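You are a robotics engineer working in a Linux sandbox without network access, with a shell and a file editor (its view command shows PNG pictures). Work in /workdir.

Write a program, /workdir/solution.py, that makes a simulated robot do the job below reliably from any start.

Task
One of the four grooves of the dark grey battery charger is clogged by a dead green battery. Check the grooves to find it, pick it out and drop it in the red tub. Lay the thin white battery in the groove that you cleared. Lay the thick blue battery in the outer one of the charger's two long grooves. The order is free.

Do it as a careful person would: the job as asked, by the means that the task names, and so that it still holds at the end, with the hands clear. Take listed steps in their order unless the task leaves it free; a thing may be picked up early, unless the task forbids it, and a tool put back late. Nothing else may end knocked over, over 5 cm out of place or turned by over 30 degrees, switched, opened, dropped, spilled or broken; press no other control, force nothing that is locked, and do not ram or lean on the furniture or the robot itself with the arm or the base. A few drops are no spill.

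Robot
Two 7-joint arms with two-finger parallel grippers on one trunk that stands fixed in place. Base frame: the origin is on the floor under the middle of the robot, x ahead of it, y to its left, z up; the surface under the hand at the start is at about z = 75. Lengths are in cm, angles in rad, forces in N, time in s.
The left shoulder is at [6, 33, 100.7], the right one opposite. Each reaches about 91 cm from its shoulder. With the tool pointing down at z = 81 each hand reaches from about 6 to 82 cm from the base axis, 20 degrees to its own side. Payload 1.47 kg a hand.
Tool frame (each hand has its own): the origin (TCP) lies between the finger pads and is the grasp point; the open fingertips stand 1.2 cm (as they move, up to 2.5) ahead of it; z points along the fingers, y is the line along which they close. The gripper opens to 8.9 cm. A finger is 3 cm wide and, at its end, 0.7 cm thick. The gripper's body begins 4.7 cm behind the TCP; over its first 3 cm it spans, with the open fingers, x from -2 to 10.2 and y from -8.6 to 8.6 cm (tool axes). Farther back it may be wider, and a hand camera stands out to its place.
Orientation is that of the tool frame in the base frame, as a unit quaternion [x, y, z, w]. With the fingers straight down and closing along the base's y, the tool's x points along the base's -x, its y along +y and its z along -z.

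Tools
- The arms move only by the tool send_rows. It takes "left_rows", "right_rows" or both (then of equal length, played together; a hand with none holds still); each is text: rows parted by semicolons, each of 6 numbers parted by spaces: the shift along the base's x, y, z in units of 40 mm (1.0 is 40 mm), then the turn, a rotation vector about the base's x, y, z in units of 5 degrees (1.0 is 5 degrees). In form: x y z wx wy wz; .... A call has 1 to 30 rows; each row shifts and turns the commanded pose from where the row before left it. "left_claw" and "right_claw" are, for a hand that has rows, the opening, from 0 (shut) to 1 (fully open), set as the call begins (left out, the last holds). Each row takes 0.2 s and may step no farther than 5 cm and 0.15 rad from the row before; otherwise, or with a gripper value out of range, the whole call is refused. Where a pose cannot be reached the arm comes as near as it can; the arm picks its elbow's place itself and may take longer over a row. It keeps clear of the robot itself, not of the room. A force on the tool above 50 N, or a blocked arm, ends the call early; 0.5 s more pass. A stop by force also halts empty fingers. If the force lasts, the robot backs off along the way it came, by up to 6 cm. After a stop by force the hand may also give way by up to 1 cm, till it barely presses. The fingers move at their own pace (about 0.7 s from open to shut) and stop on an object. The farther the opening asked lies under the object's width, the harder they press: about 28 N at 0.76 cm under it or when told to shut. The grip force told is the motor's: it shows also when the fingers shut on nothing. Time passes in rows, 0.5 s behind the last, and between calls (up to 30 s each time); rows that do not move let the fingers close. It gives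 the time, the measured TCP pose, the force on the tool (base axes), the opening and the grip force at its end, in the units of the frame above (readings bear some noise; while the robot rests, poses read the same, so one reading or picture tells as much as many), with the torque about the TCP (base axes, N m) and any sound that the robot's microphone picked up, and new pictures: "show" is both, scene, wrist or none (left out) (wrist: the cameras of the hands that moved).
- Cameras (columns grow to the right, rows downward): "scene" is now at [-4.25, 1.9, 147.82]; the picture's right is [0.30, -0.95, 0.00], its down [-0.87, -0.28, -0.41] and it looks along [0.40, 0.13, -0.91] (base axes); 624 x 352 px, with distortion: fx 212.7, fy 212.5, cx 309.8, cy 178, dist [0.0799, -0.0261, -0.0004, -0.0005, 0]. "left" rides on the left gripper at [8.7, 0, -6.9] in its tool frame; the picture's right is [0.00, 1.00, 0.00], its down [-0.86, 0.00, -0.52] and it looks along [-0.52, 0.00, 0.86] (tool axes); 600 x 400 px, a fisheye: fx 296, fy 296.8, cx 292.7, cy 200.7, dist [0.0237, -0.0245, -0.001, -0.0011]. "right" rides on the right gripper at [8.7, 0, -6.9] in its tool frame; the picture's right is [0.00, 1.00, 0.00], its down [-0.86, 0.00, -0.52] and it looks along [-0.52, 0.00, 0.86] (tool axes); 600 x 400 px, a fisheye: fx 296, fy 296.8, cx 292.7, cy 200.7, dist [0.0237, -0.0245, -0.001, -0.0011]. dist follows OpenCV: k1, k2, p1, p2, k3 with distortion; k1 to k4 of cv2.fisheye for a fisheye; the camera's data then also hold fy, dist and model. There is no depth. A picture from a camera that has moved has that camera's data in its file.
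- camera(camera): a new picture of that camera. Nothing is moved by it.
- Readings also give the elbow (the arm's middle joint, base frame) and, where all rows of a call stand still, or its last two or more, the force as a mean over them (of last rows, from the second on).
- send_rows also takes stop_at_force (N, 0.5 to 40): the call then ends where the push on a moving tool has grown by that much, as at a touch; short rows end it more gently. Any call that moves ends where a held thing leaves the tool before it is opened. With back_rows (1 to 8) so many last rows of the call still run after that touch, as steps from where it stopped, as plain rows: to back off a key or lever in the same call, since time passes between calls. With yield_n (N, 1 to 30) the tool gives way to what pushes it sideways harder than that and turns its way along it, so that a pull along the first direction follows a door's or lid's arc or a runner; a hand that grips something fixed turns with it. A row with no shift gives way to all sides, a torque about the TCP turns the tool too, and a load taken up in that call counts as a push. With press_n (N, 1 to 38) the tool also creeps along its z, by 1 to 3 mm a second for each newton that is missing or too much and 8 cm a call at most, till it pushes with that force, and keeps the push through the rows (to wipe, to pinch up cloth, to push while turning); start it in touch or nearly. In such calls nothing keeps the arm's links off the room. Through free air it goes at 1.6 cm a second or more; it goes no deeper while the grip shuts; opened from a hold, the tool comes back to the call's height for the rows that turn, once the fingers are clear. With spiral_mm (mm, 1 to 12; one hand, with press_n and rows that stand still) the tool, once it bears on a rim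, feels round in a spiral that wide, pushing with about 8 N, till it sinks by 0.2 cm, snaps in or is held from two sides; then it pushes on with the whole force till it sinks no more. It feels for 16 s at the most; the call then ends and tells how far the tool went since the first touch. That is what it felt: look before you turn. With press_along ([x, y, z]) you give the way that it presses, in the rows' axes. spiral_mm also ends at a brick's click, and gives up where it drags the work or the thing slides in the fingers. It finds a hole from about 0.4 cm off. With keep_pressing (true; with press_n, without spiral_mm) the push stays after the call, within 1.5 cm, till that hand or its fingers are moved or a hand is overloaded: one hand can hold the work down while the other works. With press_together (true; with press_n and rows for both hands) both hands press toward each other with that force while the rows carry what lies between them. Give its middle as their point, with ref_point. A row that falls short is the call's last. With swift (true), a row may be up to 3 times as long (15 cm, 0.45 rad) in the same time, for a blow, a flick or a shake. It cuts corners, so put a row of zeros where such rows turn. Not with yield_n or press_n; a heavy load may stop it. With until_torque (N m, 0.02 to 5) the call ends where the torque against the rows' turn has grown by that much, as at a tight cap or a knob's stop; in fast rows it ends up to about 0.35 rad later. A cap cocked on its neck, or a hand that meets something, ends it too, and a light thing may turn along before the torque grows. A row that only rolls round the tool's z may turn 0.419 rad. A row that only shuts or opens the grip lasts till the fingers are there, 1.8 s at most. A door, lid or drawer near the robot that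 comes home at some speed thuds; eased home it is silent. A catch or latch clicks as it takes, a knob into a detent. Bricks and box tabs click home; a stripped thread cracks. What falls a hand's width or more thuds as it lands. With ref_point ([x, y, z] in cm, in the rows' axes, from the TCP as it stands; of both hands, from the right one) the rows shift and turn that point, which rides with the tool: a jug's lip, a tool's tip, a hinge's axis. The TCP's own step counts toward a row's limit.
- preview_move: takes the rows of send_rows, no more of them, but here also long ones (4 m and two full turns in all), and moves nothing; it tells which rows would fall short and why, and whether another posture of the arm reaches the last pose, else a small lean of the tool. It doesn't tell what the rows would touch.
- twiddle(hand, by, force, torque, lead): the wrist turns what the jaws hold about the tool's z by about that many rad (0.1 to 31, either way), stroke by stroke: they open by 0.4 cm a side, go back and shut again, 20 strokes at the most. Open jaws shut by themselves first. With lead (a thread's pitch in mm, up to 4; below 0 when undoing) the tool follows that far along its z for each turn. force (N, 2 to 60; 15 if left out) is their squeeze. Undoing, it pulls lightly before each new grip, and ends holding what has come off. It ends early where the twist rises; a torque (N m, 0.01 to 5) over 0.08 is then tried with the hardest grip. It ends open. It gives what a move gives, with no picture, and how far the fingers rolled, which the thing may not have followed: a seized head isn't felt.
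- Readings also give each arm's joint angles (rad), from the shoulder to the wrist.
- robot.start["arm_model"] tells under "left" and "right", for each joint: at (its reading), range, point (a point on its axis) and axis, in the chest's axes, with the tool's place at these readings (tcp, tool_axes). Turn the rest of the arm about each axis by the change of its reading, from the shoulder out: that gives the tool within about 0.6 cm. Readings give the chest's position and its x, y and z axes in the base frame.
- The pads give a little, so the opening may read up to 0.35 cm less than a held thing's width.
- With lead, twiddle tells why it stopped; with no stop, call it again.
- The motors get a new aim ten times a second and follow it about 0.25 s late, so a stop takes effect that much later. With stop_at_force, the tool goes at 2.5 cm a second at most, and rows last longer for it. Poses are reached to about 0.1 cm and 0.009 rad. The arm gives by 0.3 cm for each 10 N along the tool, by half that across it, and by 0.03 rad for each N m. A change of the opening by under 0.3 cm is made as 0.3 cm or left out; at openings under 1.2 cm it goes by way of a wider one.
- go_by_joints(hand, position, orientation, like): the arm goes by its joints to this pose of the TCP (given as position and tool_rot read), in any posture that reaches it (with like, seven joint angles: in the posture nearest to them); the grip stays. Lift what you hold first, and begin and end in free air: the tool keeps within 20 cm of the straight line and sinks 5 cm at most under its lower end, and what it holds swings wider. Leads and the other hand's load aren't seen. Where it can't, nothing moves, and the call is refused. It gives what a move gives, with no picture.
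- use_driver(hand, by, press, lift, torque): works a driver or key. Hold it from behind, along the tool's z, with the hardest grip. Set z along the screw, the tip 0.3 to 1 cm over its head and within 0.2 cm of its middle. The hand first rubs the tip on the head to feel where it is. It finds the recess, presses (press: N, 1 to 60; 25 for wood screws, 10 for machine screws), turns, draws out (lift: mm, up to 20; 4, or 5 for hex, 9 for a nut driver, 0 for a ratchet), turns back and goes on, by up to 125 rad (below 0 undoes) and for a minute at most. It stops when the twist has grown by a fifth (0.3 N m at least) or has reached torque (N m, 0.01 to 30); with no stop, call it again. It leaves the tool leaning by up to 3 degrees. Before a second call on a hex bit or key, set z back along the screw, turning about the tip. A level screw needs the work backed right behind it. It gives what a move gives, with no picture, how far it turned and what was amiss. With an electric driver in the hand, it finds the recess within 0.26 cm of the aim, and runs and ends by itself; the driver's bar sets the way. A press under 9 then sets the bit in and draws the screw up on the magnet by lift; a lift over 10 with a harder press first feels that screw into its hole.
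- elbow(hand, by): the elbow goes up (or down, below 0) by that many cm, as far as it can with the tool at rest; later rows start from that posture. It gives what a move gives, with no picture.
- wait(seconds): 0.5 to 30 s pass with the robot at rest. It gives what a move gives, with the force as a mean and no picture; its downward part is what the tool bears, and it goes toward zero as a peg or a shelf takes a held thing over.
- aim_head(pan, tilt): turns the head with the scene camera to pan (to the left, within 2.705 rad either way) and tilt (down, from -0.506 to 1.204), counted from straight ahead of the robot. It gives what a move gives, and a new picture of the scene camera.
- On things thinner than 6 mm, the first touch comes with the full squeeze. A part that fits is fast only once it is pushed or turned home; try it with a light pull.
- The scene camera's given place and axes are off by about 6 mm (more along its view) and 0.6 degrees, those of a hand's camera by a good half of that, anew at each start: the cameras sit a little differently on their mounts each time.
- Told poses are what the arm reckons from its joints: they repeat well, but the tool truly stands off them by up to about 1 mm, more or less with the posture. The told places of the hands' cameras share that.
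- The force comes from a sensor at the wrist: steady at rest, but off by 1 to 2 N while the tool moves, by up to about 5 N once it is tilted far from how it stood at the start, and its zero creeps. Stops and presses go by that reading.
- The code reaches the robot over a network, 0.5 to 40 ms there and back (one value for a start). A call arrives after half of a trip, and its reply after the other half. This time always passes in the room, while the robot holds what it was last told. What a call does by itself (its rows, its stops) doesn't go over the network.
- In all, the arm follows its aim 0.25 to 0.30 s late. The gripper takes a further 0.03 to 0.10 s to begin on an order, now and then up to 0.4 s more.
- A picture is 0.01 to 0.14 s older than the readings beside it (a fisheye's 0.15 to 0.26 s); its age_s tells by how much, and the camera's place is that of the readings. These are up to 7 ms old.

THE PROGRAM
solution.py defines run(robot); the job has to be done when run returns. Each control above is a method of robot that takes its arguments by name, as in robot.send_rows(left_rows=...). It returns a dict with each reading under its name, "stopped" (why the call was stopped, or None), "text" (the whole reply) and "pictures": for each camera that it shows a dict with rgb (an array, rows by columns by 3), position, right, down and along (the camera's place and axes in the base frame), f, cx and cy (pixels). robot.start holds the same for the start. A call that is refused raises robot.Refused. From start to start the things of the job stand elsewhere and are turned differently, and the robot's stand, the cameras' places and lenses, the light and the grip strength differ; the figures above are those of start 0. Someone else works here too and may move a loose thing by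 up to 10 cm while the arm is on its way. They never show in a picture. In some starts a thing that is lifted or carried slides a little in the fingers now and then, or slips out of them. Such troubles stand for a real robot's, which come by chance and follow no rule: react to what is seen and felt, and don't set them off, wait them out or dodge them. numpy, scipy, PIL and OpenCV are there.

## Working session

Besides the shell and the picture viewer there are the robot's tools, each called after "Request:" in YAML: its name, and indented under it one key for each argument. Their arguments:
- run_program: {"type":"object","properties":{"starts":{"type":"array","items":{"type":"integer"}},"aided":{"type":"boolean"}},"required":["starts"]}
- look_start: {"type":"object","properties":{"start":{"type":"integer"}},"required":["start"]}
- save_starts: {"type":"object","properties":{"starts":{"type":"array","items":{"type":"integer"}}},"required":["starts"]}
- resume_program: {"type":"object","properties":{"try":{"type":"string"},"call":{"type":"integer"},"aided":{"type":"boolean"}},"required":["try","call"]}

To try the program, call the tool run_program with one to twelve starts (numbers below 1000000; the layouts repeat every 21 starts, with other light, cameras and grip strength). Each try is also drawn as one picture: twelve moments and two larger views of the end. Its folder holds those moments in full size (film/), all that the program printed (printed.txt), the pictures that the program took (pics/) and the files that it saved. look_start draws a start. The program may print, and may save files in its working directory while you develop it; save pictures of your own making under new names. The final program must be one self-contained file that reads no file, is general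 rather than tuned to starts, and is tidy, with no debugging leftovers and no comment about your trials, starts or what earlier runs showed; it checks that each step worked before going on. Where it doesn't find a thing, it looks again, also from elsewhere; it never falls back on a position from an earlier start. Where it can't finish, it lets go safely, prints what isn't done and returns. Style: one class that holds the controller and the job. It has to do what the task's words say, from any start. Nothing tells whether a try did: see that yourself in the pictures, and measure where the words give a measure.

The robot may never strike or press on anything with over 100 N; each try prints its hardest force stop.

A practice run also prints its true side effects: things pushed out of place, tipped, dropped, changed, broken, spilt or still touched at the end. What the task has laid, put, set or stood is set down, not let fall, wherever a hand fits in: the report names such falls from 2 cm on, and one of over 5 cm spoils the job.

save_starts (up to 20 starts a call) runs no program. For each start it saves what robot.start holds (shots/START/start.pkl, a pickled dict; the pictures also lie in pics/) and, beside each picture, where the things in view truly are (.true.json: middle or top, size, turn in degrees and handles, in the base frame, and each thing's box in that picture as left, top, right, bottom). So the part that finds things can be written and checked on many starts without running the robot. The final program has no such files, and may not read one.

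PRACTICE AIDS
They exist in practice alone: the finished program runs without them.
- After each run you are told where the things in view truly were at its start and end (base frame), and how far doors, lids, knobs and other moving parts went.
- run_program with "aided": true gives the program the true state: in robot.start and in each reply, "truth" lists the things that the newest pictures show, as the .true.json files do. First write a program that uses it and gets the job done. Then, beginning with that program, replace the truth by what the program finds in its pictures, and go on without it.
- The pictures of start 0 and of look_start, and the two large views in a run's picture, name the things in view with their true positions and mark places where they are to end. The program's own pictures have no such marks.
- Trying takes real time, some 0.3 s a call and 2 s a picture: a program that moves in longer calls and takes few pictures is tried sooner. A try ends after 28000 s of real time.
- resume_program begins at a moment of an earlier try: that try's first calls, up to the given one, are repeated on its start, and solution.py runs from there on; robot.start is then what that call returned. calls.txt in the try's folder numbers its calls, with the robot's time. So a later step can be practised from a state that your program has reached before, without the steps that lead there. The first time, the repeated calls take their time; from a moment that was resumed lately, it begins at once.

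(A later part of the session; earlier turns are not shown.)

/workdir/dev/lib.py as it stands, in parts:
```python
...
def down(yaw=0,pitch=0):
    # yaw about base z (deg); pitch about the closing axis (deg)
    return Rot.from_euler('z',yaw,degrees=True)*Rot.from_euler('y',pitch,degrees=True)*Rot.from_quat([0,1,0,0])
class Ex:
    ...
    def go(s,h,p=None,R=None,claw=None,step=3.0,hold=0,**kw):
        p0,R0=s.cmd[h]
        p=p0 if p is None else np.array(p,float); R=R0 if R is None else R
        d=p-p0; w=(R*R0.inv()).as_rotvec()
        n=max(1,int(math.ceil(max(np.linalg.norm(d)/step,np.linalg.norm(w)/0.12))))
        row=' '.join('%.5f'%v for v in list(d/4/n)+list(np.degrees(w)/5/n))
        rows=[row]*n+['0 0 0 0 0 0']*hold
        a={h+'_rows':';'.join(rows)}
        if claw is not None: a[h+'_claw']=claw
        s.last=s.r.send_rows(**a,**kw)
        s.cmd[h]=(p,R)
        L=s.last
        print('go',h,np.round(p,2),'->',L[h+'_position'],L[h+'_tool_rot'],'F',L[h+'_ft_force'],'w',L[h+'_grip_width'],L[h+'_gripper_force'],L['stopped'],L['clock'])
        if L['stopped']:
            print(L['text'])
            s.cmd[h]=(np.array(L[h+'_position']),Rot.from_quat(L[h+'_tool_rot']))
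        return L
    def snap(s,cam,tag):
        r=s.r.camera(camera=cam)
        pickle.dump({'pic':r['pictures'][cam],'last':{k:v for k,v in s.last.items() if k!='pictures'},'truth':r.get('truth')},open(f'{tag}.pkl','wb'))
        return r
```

Request:
run_program:
  starts: [0]
  aided: true

```text
start 0: the program ran to its end; ended at 34 s after 31 calls; force stops 0; side effects: none; picture: runs/003_start0/film.png
truly, at the start (base frame, cm): alkaline AAA battery middle [60.0, -12.0, 78.1], turned 2.0 degrees; tub for used batteries top [26.8, 35.6, 75.2], turned 158.0 degrees; rechargeable AAA battery middle [39.5, -19.1, 75.5], turned 112.0 degrees; charger's right small bay top [59.9, -11.7, 76.8], turned -93.0 degrees; lithium battery middle [32.0, 2.1, 75.8], turned -119.0 degrees; charger's left big bay top [59.5, -0.2, 76.8], turned -93.0 degrees; battery spring middle [54.9, 10.6, 77.7], slid to -0.0 (shut 0.0, open 0.3); battery tester middle [56.0, 8.8, 76.7], turned -86.0 degrees; battery spring middle [56.1, -4.1, 77.7], slid to -0.0 (shut 0.0, open 0.3); battery charger middle [57.0, -5.8, 76.7], turned -93.0 degrees; tray for rechargeables middle [60.0, -25.0, 75.7], turned -94.0 degrees; tub for used batteries middle [26.8, 35.6, 78.5], turned 158.0 degrees; eraser middle [71.0, 9.5, 75.6], turned -65.0 degrees; tray for lithium batteries middle [70.5, -24.0, 75.9], turned -87.0 degrees
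truly, at the end (base frame, cm): alkaline AAA battery middle [60.0, -12.0, 78.1], turned 2.0 degrees; tub for used batteries top [26.8, 35.6, 75.2], turned 158.0 degrees; rechargeable AAA battery middle [39.5, -19.1, 75.5], turned 112.0 degrees; charger's right small bay top [59.9, -11.7, 76.8], turned -93.0 degrees; lithium battery middle [32.0, 2.1, 75.8], turned -119.0 degrees; charger's left big bay top [59.5, -0.2, 76.8], turned -93.0 degrees; battery spring middle [57.8, -11.6, 77.4], slid to -0.0 (shut 0.0, open 0.3); battery spring middle [57.9, -8.1, 77.4], slid to -0.0 (shut 0.0, open 0.3); battery spring middle [56.1, -4.1, 77.7], slid to -0.0 (shut 0.0, open 0.3); battery charger middle [57.0, -5.8, 76.7], turned -93.0 degrees; battery spring middle [56.3, -0.1, 77.7], slid to -0.0 (shut 0.0, open 0.3); tray for rechargeables middle [60.0, -25.0, 75.7], turned -94.0 degrees; battery spring middle [57.2, 6.8, 77.4], slid to -0.0 (shut 0.0, open 0.3); tray for lithium batteries middle [70.5, -24.0, 75.9], turned -87.0 degrees; battery charger cord middle [76.4, -3.9, 75.8]; battery tester middle [56.0, 8.8, 76.7], turned -86.0 degrees
truly, parts that move: battery spring slides from 0 (shut) to 3 (open) mm: -0 at the start, -0 to -0 on the way, -0 at the end
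]
left_elbow: [-5.6, 45.61, 125.1]
right_position: [42.9, -17.31, 107.33]
right_tool_rot: [0.0, 1.0, -0.001, 0.001]
right_ft_force: [0.0, -0.1, 0.0]
right_torque: [0.01, 0.0, 0.0]
right_grip_width: 8.87
right_gripper_force: 0.0
right_joint angles: [1.464, -0.445, -0.85, 1.997, -0.333, 1.456, -2.438]
right_elbow: [8.9, -42.89, 128.62]
left joints allow a turn about the tool's z of: [1.396, -6.283]
chest position: [0.0, 0.01, 100.72]
chest axes: [[1.0, 0.0001, 0.0001], [-0.0001, 1.0, 0.0], [-0.0001, 0.0, 1.0]]
head pan, tilt: [0.309, 1.143]
go right [60. -6. 92.] -> [59.99, -5.94, 91.96] [0.023, 1.0, -0.002, 0.0] F [0.0, 0.1, 0.3] w 8.87 0.0 None 5.2
taken
dict_keys(['stopped', 'text', 'taken', 'truth', 'pictures'])
go right [60. -6. 85.] -> [60.0, -5.96, 85.0] [0.023, 1.0, -0.002, 0.0] F [-0.2, 0.1, 0.1] w 8.87 0.1 None 6.7
go right [ 62.  -11.7  83. ] -> [62.02, -11.65, 83.04] [0.023, 1.0, -0.001, 0.0] F [0.0, 0.2, 0.1] w 8.87 0.2 None 8.3
go right [62.  -0.2 83. ] -> [62.01, -0.15, 83.01] [0.023, 1.0, -0.002, 0.0] F [-0.4, 0.1, 0.1] w 8.87 0.1 None 10.1
go right [63. -6. 86.] -> [62.59, -4.22, 85.04] [0.024, 0.983, 0.005, -0.181] F [-0.2, 0.5, -0.7] w 8.87 0.0 None 11.8
go right [ 63.  -11.7  83. ] -> [62.55, -9.87, 82.11] [0.023, 0.983, 0.005, -0.181] F [-0.2, 0.5, -0.7] w 8.87 0.0 None 13.4
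go right [63.  -0.2 83. ] -> [62.39, -2.76, 82.06] [0.024, 0.983, 0.005, -0.181] F [0.2, 0.3, -0.8] w 8.87 0.2 None 14.8
go right [60. -8. 86.] -> [59.44, -10.66, 85.07] [0.025, 0.997, -0.002, 0.079] F [0.0, 0.0, 0.4] w 8.87 0.0 None 16.9
go right [60. -8. 84.] -> [59.48, -10.7, 83.6] [-0.488, 0.869, 0.04, 0.071] F [0.2, -0.1, 0.0] w 8.87 0.0 None 19.9
go right [60.  0. 83.] -> [59.44, -2.67, 82.62] [-0.489, 0.869, 0.04, 0.071] F [0.3, 0.0, 0.2] w 8.87 0.1 None 21.4
go right [60. -8. 90.] -> [59.47, -10.69, 89.61] [0.185, 0.979, -0.015, 0.079] F [0.0, -0.3, 0.5] w 8.87 0.1 None 24.8
go right [60. -8. 90.] -> [59.47, -10.69, 89.6] [0.185, 0.979, -0.015, 0.079] F [0.0, -0.2, 0.3] w 4.48 0.1 None 26.7
go right [60. -8. 90.] -> [59.48, -10.69, 89.61] [0.185, 0.979, -0.015, 0.079] F [0.0, -0.2, 0.5] w 2.68 0.1 None 28.5
go right [60. -8. 90.] -> [59.48, -10.69, 89.6] [0.185, 0.979, -0.015, 0.079] F [-0.1, -0.2, 0.4] w 1.76 0.0 None 30.3
go right [60. -8. 90.] -> [59.48, -10.69, 89.61] [0.185, 0.979, -0.015, 0.079] F [-0.1, -0.2, 0.4] w 0.95 0.1 None 32.0
go right [60. -8. 90.] -> [59.48, -10.69, 89.61] [0.185, 0.979, -0.015, 0.079] F [0.2, -0.2, 0.3] w 0.0 22.5 None 33.8
```

```bash
cd /workdir; ls runs/003_start0 runs/003_start0/*/; cat runs/003_start0/calls.txt | cut -c1-250; head -c 6000 runs/003_start0/printed.txt
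```

```text
runs/003_start0:
a0.pkl
a1.pkl
a2.pkl
a3.pkl
a4.pkl
a5.pkl
a6.pkl
a7.pkl
a8.pkl
c00.pkl
c01.pkl
c02.pkl
c03.pkl
c05.pkl
calls.txt
film
film.png
pics
printed.txt
solution.py

runs/003_start0/film/:
00_0s.png
01_5s.png
02_5s.png
03_12s.png
04_12s.png
05_17s.png
06_17s.png
07_25s.png
08_25s.png
09_30s.png
10_30s.png
11_34s.png

runs/003_start0/pics/:
000_left.json
000_left.png
000_right.json
000_right.png
000_scene.json
000_scene.png
004_right.json
004_right.png
006_right.json
006_right.png
008_right.json
008_right.png
010_right.json
010_right.png
013_right.json
013_right.png
015_right.json
015_right.png
017_right.json
017_right.png
021_right.json
021_right.png
023_right.json
023_right.png
027_right.json
027_right.png
029_right.json
029_right.png
032_right.json
032_right.png
034_right.json
034_right.png
036_right.json
036_right.png
1 2.4 s send_rows
2 5.2 s send_rows
3 5.2 s camera
4 6.7 s send_rows
5 6.7 s camera
6 8.3 s send_rows
7 8.3 s camera
8 10.1 s send_rows
9 10.1 s camera
10 11.8 s send_rows
11 11.8 s camera
12 13.4 s send_rows
13 13.4 s camera
14 14.8 s send_rows
15 14.9 s camera
16 16.9 s send_rows
17 19.9 s send_rows
18 19.9 s camera
19 21.4 s send_rows
20 21.4 s camera
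21 24.8 s send_rows
22 26.7 s send_rows
23 26.7 s camera
24 28.5 s send_rows
25 28.5 s camera
26 30.3 s send_rows
27 30.3 s camera
28 32.0 s send_rows
29 32.0 s camera
30 33.8 s send_rows
31 33.8 s camera
[{'name': 'alkaline AAA battery', 'centre': [60.0, -12.0, 78.1], 'size': [4.4, 1.0, 1.0], 'yaw': 2.0, 'tilt': 2, 'foot_top_z': [77.5, 78.7]}, {'name': 'tub for used batteries', 'top': [26.8, 35.6, 75.2], 'size': [8.7, 8.7], 'yaw': 158.0}, {'name': 'rechargeable AAA battery', 'centre': [39.5, -19.1, 75.5], 'size': [4.4, 1.0, 1.0], 'yaw': 112.0, 'tilt': 0, 'foot_top_z': [75.0, 76.0]}, {'name': "charger's right small bay", 'top': [59.9, -11.7, 76.8], 'size': [1.3, 4.6], 'yaw': -93.0}, {'name': 'lithium battery', 'centre': [32.0, 2.1, 75.8], 'size': [6.5, 1.6, 1.6], 'yaw': -119.0, 'tilt': 0, 'foot_top_z': [75.0, 76.6]}, {'name': "charger's left big bay", 'top': [59.5, -0.2, 76.8], 'size': [1.9, 6.7], 'yaw': -93.0}, {'name': 'battery spring', 'centre': [54.9, 10.6, 77.7], 'moves': 'slides', 'axis': [-1.0, -0.07, 0.0], 'now': -0.0, 'shut_open': [0.0, 0.3]}, {'name': 'battery tester', 'centre': [56.0, 8.8, 76.7], 'size': [8.5, 13.5, 3.4], 'yaw': -86.0, 'tilt': 0, 'foot_top_z': [75.0, 78.4]}, {'name': 'battery spring', 'centre': [56.1, -4.1, 77.7], 'moves': 'slides', 'axis': [-1.0, 0.05, 0.0], 'now': -0.0, 'shut_open': [0.0, 0.3]}, {'name': 'battery charger', 'centre': [57.0, -5.8, 76.7], 'size': [16.0, 13.5, 3.4], 'yaw': -93.0, 'tilt': 0, 'foot_top_z': [75.0, 78.4]}, {'name': 'tray for rechargeables', 'centre': [60.0, -25.0, 75.7], 'size': [14.0, 7.5, 1.4], 'yaw': -94.0, 'tilt': 0, 'foot_top_z': [75.0, 76.4]}, {'name': 'tub for used batteries', 'centre': [26.8, 35.6, 78.5], 'size': [9.5, 9.5, 7.0], 'yaw': 158.0, 'tilt': 0, 'foot_top_z': [75.0, 82.0]}, {'name': 'eraser', 'centre':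 [71.0, 9.5, 75.6], 'size': [6.2, 2.2, 1.2], 'yaw': -65.0, 'tilt': 0, 'foot_top_z': [75.0, 76.2]}, {'name': 'tray for lithium batteries', 'centre': [70.5, -24.0, 75.9], 'size': [13.0, 9.0, 1.8], 'yaw': -87.0, 'tilt': 0, 'foot_top_z': [75.0, 76.8]}]
go left [ 35.  35. 108.] -> [34.93, 35.06, 108.01] [0.001, 1.0, -0.001, 0.0] F [-0.2, 0.3, 0.4] w 8.87 0.0 None 2.4
clock: 2.4
left_position: [34.93, 35.06, 108.01]
left_tool_rot: [0.001, 1.0, -0.001, 0.0]
left_ft_force: [-0.2, 0.3, 0.4]
left_torque: [-0.03, -0.02, -0.01]
left_grip_width: 8.87
left_gripper_force: 0.0
left_joint angles: [0.682, -0.763, -0.489, 2.264, -0.328, 1.578, -2.829]
left_elbow: [-5.6, 45.61, 125.1]
right_position: [42.9, -17.31, 107.33]
right_tool_rot: [0.0, 1.0, -0.001, 0.001]
right_ft_force: [0.0, -0.1, 0.0]
right_torque: [0.01, 0.0, 0.0]
right_grip_width: 8.87
right_gripper_force: 0.0
right_joint angles: [1.464, -0.445, -0.85, 1.997, -0.333, 1.456, -2.438]
right_elbow: [8.9, -42.89, 128.62]
left joints allow a turn about the tool's z of: [1.396, -6.283]
chest position: [0.0, 0.01, 100.72]
chest axes: [[1.0, 0.0001, 0.0001], [-0.0001, 1.0, 0.0], [-0.0001, 0.0, 1.0]]
head pan, tilt: [0.309, 1.143]
go right [60. -6. 92.] -> [59.99, -5.94, 91.96] [0.023, 1.0, -0.002, 0.0] F [0.0, 0.1, 0.3] w 8.87 0.0 None 5.2
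taken
dict_keys(['stopped', 'text', 'taken', 'truth', 'pictures'])
go right [60. -6. 85.] -> [60.0, -5.96, 85.0] [0.023, 1.0, -0.002, 0.0] F [-0.2, 0.1, 0.1] w 8.87 0.1 None 6.7
go right [ 62.  -11.7  83. ] -> [62.02, -11.65, 83.04] [0.023, 1.0, -0.001, 0.0] F [0.0, 0.2, 0.1] w 8.87 0.2 None 8.3
go right [62.  -0.2 83. ] -> [62.01, -0.15, 83.01] [0.023, 1.0, -0.002, 0.0] F [-0.4, 0.1, 0.1] w 8.87 0.1 None 10.1
go right [63. -6. 86.] -> [62.59, -4.22, 85.04] [0.024, 0.983, 0.005, -0.181] F [-0.2, 0.5, -0.7] w 8.87 0.0 None 11.8
go right [ 63.  -11.7  83. ] -> [62.55, -9.87, 82.11] [0.023, 0.983, 0.005, -0.181] F [-0.2, 0.5, -0.7] w 8.87 0.0 None 13.4
go right [63.  -0.2 83. ] -> [62.39, -2.76, 82.06] [0.024, 0.983, 0.005, -0.181] F [0.2, 0.3, -0.8] w 8.87 0.2 None 14.8
go right [60. -8. 86.] -> [59.44, -10.66, 85.07] [0.025, 0.997, -0.002, 0.079] F [0.0, 0.0, 0.4] w 8.87 0.0 None 16.9
go right [60. -8. 84.] -> [59.48, -10.7, 83.6] [-0.488, 0.869, 0.04, 0.071] F [0.2, -0.1, 0.0] w 8.87 0.0 None 19.9
go right [60.  0. 83.] -> [59.44, -2.67, 82.62] [-0.489, 0.869, 0.04, 0.071] F [0.3, 0.0, 0.2] w 8.87 0.1 None 21.4
go right [60. -8. 90.] -> [59.47, -10.69, 89.61] [0.185, 0.979, -0.015, 0.079] F [0.0, -0.3, 0.5] w 8.87 0.1 None 24.8
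go right [60. -8. 90.] -> [59.47, -10.69, 89.6] [0.185, 0.979, -0.015, 0.079] F [0.0, -0.2, 0.3] w 4.48 0.1 None 26.7
go right [60. -8. 90.] -> [59.48, -10.69, 89.61] [0.185, 0.979, -0.015, 0.079] F [0.0, -0.2, 0.5] w 2.68 0.1 None 28.5
go right [60. -8. 90.] -> [59.48, -10.69, 89.6] [0.185, 0.979, -0.015, 0.079] F [-0.1, -0.2, 0.4] w 1.76 0.0 None 30.3
go right [60. -8. 90.] -> [59.48, -10.69, 89.61] [0.185, 0.979, -0.015, 0.079] F [-0.1, -0.2, 0.4] w 0.95 0.1 None 32.0
go right [60. -8. 90.] -> [59.48, -10.69, 89.61] [0.185, 0.979, -0.015, 0.079] F [0.2, -0.2, 0.3] w 0.0 22.5 None 33.8
```

View /workdir/runs/003_start0/film.png

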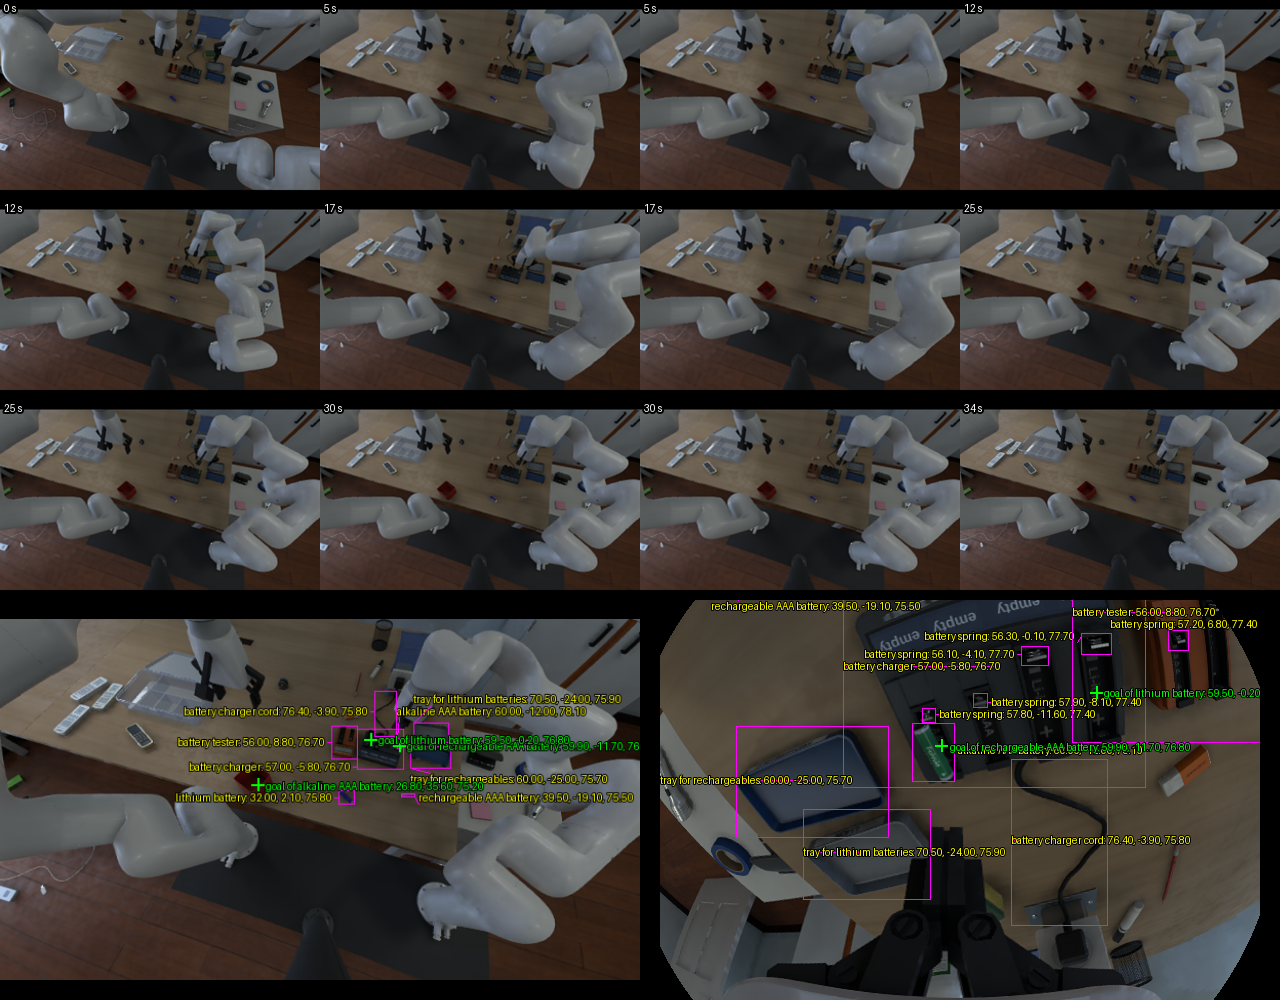

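```bash
cd /workdir; cat > dev/show.py <<'E'
import pickle,cv2,numpy as np,sys
out=sys.argv[1]; sc=float(sys.argv[2]); cols=int(sys.argv[3]); ims=[]
for f in sys.argv[4:]:
    if f.endswith('.pkl'):
        im=pickle.load(open(f,'rb'))['pic']['rgb'][...,::-1]
    else: im=cv2.imread(f)
    im=(255*(im/255.)**0.6).astype(np.uint8)
    im=cv2.resize(im,(int(600*sc),int(400*sc)),interpolation=cv2.INTER_CUBIC)
    cv2.putText(im,f.split('/')[-1][:-4],(5,20),0,0.6,(0,255,255),2)
    ims.append(im)
while len(ims)%cols: ims.append(ims[0]*0)
cv2.imwrite(out,np.vstack([np.hstack(ims[i:i+cols]) for i in range(0,len(ims),cols)]))
E
R=runs/003_start0; python3 dev/show.py dev/v1.png 1.6 2 $R/a1.pkl $R/a2.pkl $R/a3.pkl $R/a4.pkl;  python3 dev/show.py dev/v2.png 1.6 2 $R/a5.pkl $R/a6.pkl $R/a7.pkl $R/a8.pkl
```

```text
(no output)
```

View /workdir/dev/v1.png

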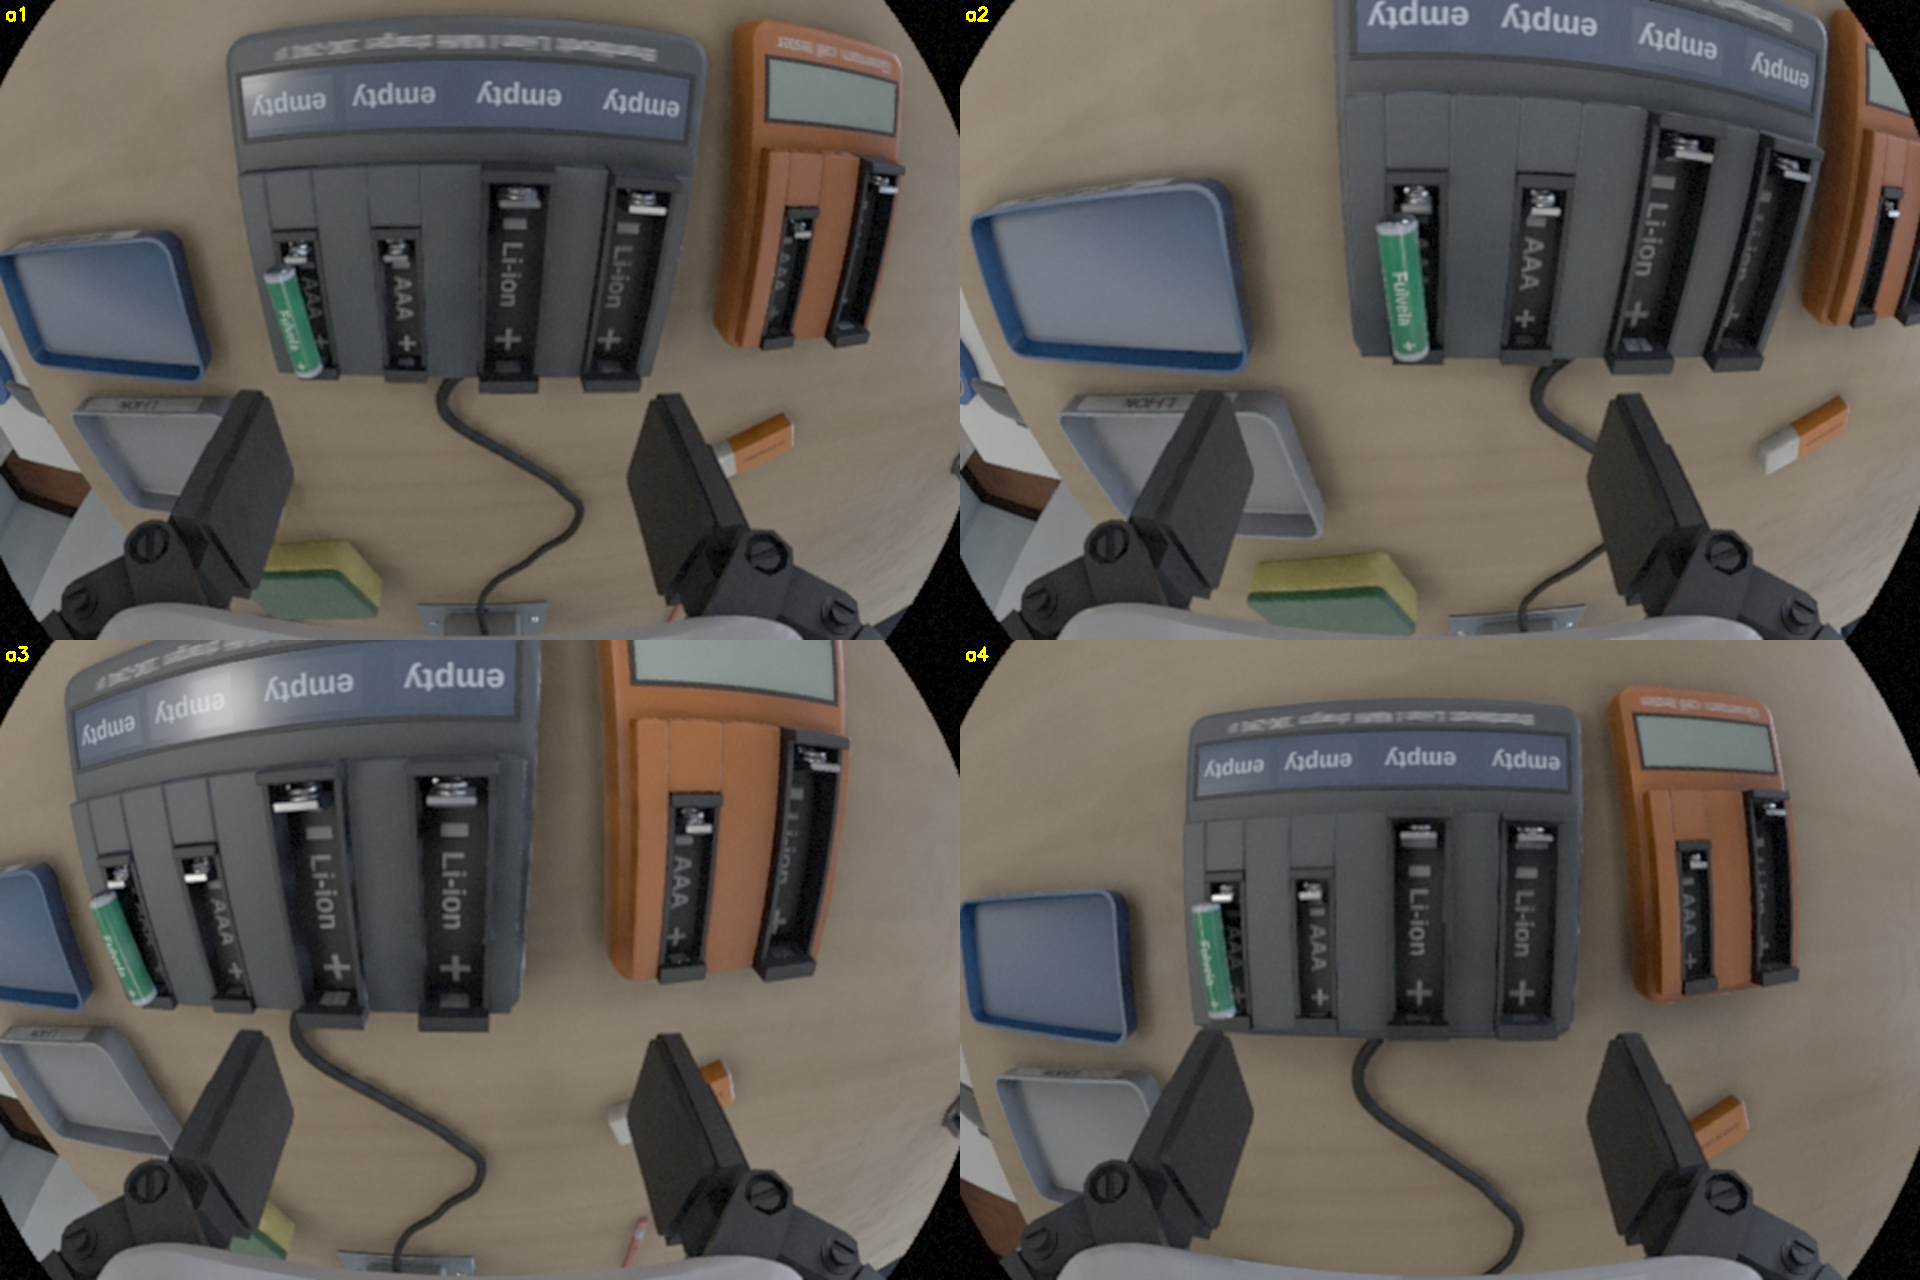

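View /workdir/dev/v2.png

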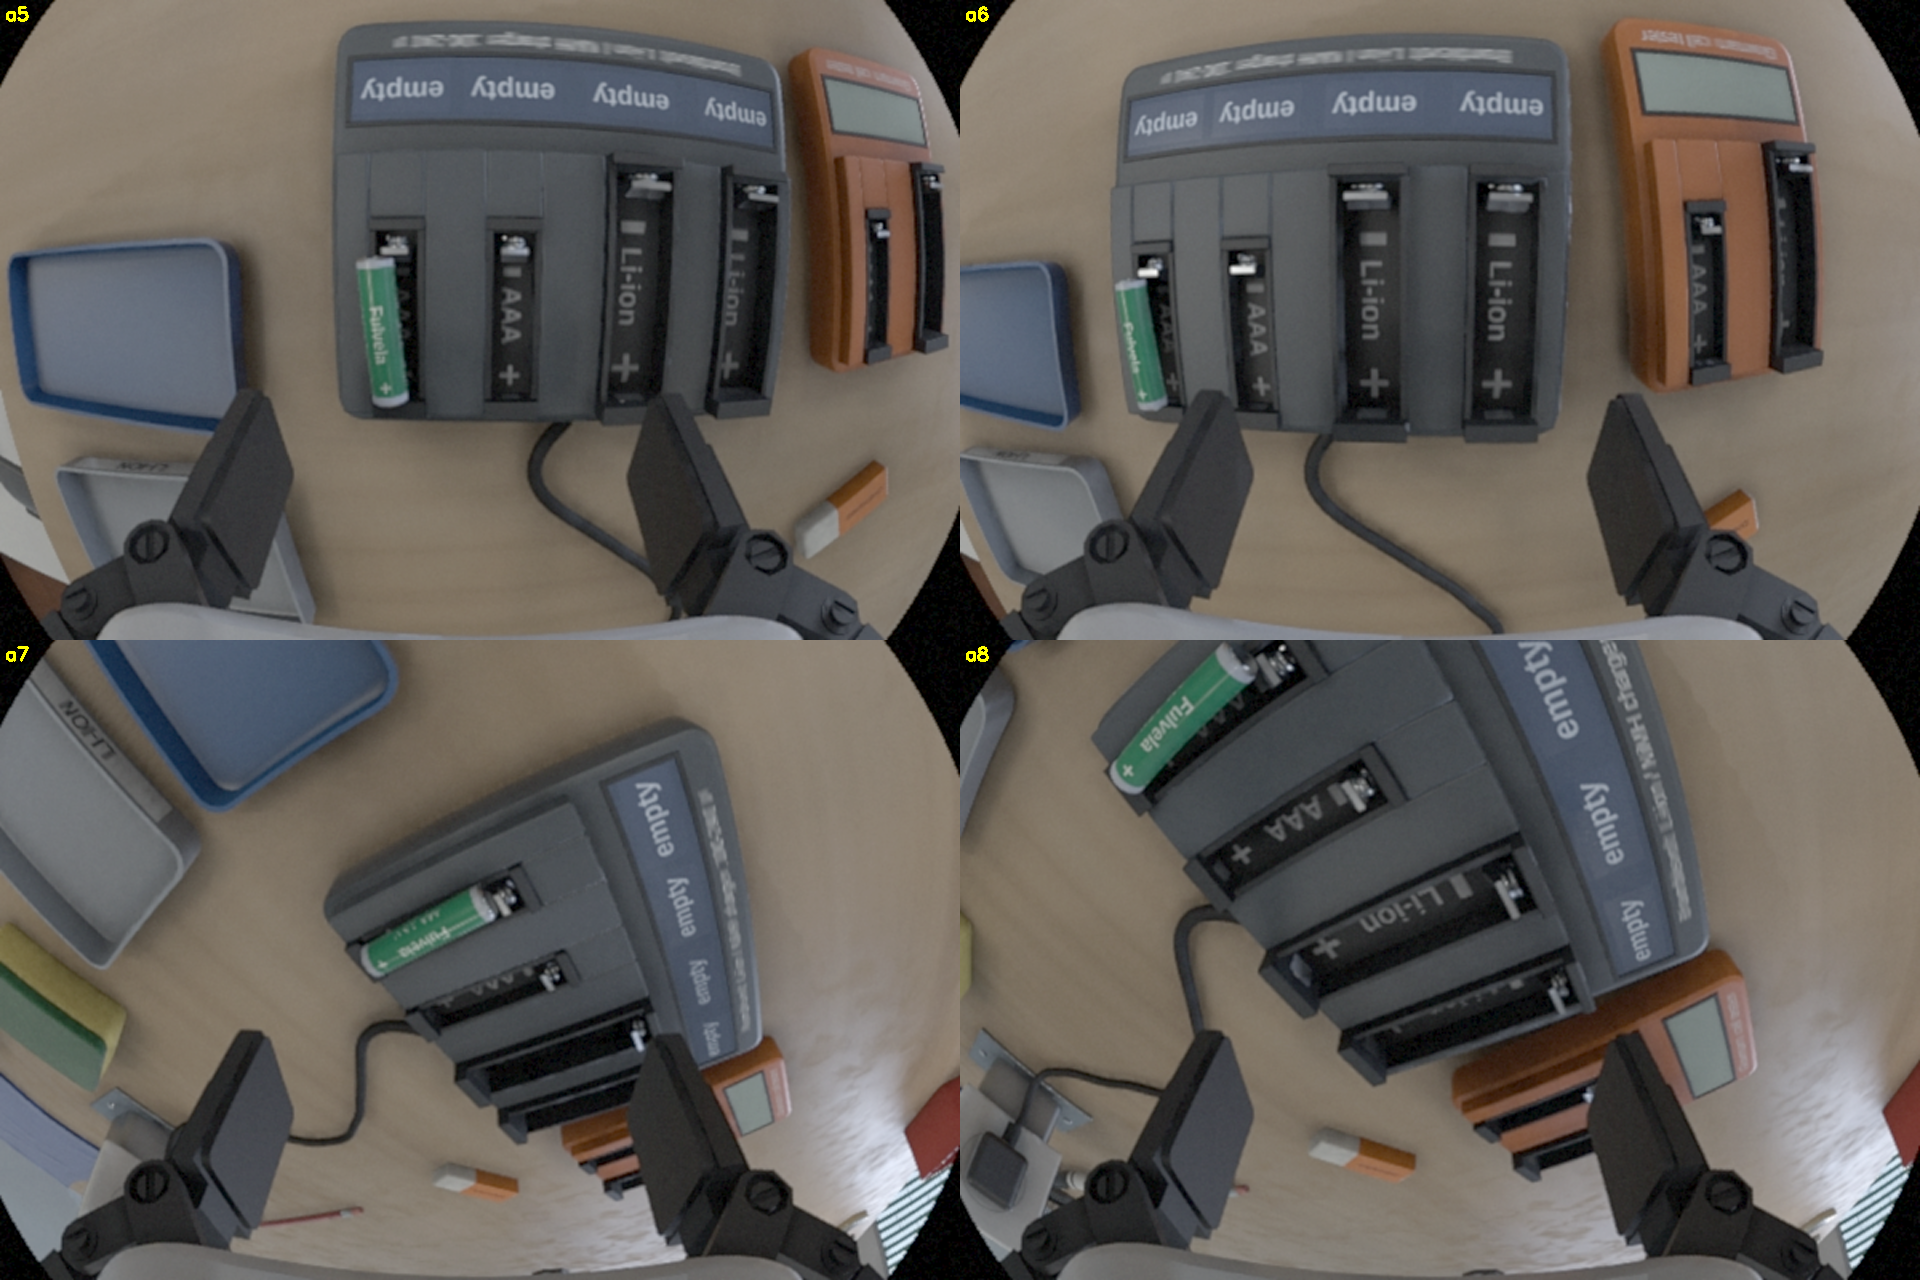

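```bash
cd /workdir; python3 - <<'E'
s=open('dev/lib.py').read()
s=s.replace("    def snap(","""    def to(s,h,p=None,R=None,**kw):
        p=s.cmd[h][0] if p is None else np.array(p,float); R=s.cmd[h][1] if R is None else R
        for i in range(4):
            L=s.go(h,p,R,**kw)
            pm,Rm=np.array(L[h+'_position']),Rot.from_quat(L[h+'_tool_rot'])
            if L['stopped'] or (np.linalg.norm(pm-p)<0.25 and (Rm*R.inv()).magnitude()<0.02): break
            print('SHORT',[l for l in L['text'].split('\\n') if not l.startswith(('left','chest','head','right_'))], L[h+'_joint angles'], [k for k in L if not k.startswith(('left','right'))])
            s.cmd[h]=(pm,Rm)
        return L
    def snap(""")
s=s.replace("L['stopped'],L['clock'])","L['stopped'],L['clock'],L[h+'_joint angles'])")
open('dev/lib.py','w').write(s)
E
cat dev/lib.py > solution.py; cat >> solution.py <<'E'
def cam_at(target,dist,yaw,pitch):
    R=down(yaw,pitch)
    c=np.array(target)-R.apply([-0.52,0,0.857])*dist
    return c-R.apply([8.7,0,-6.9]),R
def run(robot):
    e=Ex(robot)
    e.to('left',[35,35,108])
    e.to('right',[60,-6,92],down(-3),hold=2)
    i=0
    def view(p,R):
        nonlocal i
        e.to('right',p,R,hold=2); e.snap('right','b%02d'%i); i+=1
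    view([62,-6,86],down(-3,0))
    view([63,-6,86],down(-3,30))
    view([64,-9.8,81.5],down(-3,30))
    view([64,-2,81.5],down(-3,30))
    view([58,-9.8,81.5],down(-3,0))
    view([57,-2,81.5],down(-3,0))
    view([56,-9.8,82],down(-3,-20))
    view([55,-2,82],down(-3,-20))
    view([59,-6,86],down(-3,0))
    view([59,-6,86],down(45,0))
    view([59,-6,85],down(87,0))
    view([58,0,82],down(87,0))
    view([58,-8,82],down(87,0))
    view([58,-8,82],down(87,-20))
    view([58,0,82],down(87,-20))
    view([59,-6,86],down(135,0))
    view([58,-6,86],down(177,0))
    view([58,-2,82],down(177,0))
    view([58,-9.8,82],down(177,0))
    e.to('right',[59,-6,88],down(87))
    e.to('right',[59,-6,88],down(0))
    view([59,-6,86],down(-45,0))
    view([59,-6,84],down(-93,0))
    view([58,-2,82],down(-93,0))
    e.to('right',[59,-6,90],down(0))
    e.to('right',[39.5,-19.1,90],down(0))
    view([39.5,-19.1,81],down(22,0))
    view([39.5,-19.1,79],down(112,0))
    view([39.5,-19.1,79],down(-68+0,0)) if 0 else None
    e.to('right',[39.5,-19.1,88],down(20))
    e.to('right',[32,2.1,88],down(-29))
    view([32,2.1,81],down(-29,0))
    view([32,2.1,79.5],down(61,0))
E
```

```text
(no output)
```

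Request:
run_program:
  starts: [0]
  aided: true

```text
start 0: the program ran to its end; ended at 89 s after 102 calls; force stops 0; side effects: none; picture: runs/004_start0/film.png
truly, at the start (base frame, cm): alkaline AAA battery middle [60.0, -12.0, 78.1], turned 2.0 degrees; tub for used batteries top [26.8, 35.6, 75.2], turned 158.0 degrees; rechargeable AAA battery middle [39.5, -19.1, 75.5], turned 112.0 degrees; charger's right small bay top [59.9, -11.7, 76.8], turned -93.0 degrees; lithium battery middle [32.0, 2.1, 75.8], turned -119.0 degrees; charger's left big bay top [59.5, -0.2, 76.8], turned -93.0 degrees; battery spring middle [54.9, 10.6, 77.7], slid to -0.0 (shut 0.0, open 0.3); battery tester middle [56.0, 8.8, 76.7], turned -86.0 degrees; battery spring middle [56.1, -4.1, 77.7], slid to -0.0 (shut 0.0, open 0.3); battery charger middle [57.0, -5.8, 76.7], turned -93.0 degrees; tray for rechargeables middle [60.0, -25.0, 75.7], turned -94.0 degrees; tub for used batteries middle [26.8, 35.6, 78.5], turned 158.0 degrees; eraser middle [71.0, 9.5, 75.6], turned -65.0 degrees; tray for lithium batteries middle [70.5, -24.0, 75.9], turned -87.0 degrees
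truly, at the end (base frame, cm): alkaline AAA battery middle [60.0, -12.0, 78.1], turned 2.0 degrees; tub for used batteries top [26.8, 35.6, 75.2], turned 158.0 degrees; rechargeable AAA battery middle [39.5, -19.1, 75.5], turned 112.0 degrees; charger's right small bay top [59.9, -11.7, 76.8], turned -93.0 degrees; lithium battery middle [32.0, 2.1, 75.8], turned -119.0 degrees; charger's left big bay top [59.5, -0.2, 76.8], turned -93.0 degrees; battery spring middle [56.3, -0.1, 77.7], slid to -0.0 (shut 0.0, open 0.3); battery spring middle [56.1, -4.1, 77.7], slid to -0.0 (shut 0.0, open 0.3); battery tester middle [56.0, 8.8, 76.7], turned -86.0 degrees; battery charger middle [57.0, -5.8, 76.7], turned -93.0 degrees; battery spring middle [57.9, -8.1, 77.4], slid to -0.0 (shut 0.0, open 0.3); tub for used batteries middle [26.8, 35.6, 78.5], turned 158.0 degrees; tray for rechargeables middle [60.0, -25.0, 75.7], turned -94.0 degrees; eraser middle [71.0, 9.5, 75.6], turned -65.0 degrees
truly, parts that move: battery spring slides from 0 (shut) to 3 (open) mm: -0 at the start, -0 to -0 on the way, -0 at the end
 -3.06] ['stopped', 'text', 'clock', 'chest position', 'chest axes', 'head pan, tilt', 'truth', 'pictures']
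go right [ 39.5 -19.1  79. ] -> [39.33, -19.46, 79.53] [-0.588, 0.809, 0.001, -0.004] F [0.0, 0.3, -0.1] w 8.87 0.0 None 77.8 [-1.157, 1.717, 1.714, 2.501, -1.538, 1.778, -3.061]
SHORT ['clock: 77.8', 'right hand out of reach, approached as far as the arm can: row 1 (row 1: joint 7 at its end (1 is at the shoulder); short by 0.1 cm and 0.122 rad)', "right joints allow a turn about the tool's z of: [6.109, 0.0]"] [-1.157, 1.717, 1.714, 2.501, -1.538, 1.778, -3.061] ['stopped', 'text', 'clock', 'chest position', 'chest axes', 'head pan, tilt', 'truth', 'pictures']
go right [ 39.5 -19.1  79. ] -> [39.23, -19.46, 79.44] [-0.588, 0.809, 0.002, -0.008] F [-0.2, 0.4, -0.1] w 8.87 0.0 None 78.5 [-1.154, 1.716, 1.712, 2.498, -1.532, 1.782, -3.061]
SHORT ['clock: 78.5', 'right hand out of reach, approached as far as the arm can: row 1 (row 1: joint 7 at its end (1 is at the shoulder); short by 0.2 cm and 0.122 rad)', "right joints allow a turn about the tool's z of: [6.109, 0.0]"] [-1.154, 1.716, 1.712, 2.498, -1.532, 1.782, -3.061] ['stopped', 'text', 'clock', 'chest position', 'chest axes', 'head pan, tilt', 'truth', 'pictures']
go right [ 39.5 -19.1  79. ] -> [39.3, -19.58, 79.33] [-0.588, 0.809, 0.001, -0.008] F [0.1, 0.5, 0.1] w 8.87 0.0 None 79.3 [-1.157, 1.716, 1.709, 2.498, -1.536, 1.78, -3.065]
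SHORT ['clock: 79.3', 'right hand out of reach, approached as far as the arm can: row 1 (row 1: joint 7 at its end (1 is at the shoulder); short by 0.2 cm and 0.122 rad)', "right joints allow a turn about the tool's z of: [6.109, 0.0]"] [-1.157, 1.716, 1.709, 2.498, -1.536, 1.78, -3.065] ['stopped', 'text', 'clock', 'chest position', 'chest axes', 'head pan, tilt', 'truth', 'pictures']
go right [ 39.5 -19.1  88. ] -> [39.39, -19.09, 88.02] [-0.172, 0.985, 0.003, -0.001] F [0.4, 0.1, 0.4] w 8.87 0.1 None 81.5 [-1.1, 1.597, 1.943, 2.426, -1.297, 1.826, -2.128]
go right [32.   2.1 88. ] -> [31.98, 2.09, 88.06] [0.254, 0.967, 0.002, 0.001] F [0.3, -0.1, 0.1] w 8.87 0.1 None 83.7 [-0.442, 1.316, 1.794, 2.192, -1.237, 1.593, -0.845]
go right [32.   2.1 81. ] -> [31.91, 2.1, 81.04] [0.251, 0.968, 0.002, 0.0] F [-0.2, 0.0, 0.1] w 8.87 0.1 None 85.2 [-0.44, 1.386, 1.637, 2.244, -1.386, 1.503, -0.827]
go right [32.   2.1 79.5] -> [31.93, 2.1, 79.52] [-0.507, 0.862, 0.001, -0.003] F [-0.3, 0.2, 0.3] w 8.87 0.1 None 89.0 [-0.431, 1.475, 1.63, 2.243, -1.454, 1.555, -2.391]
```

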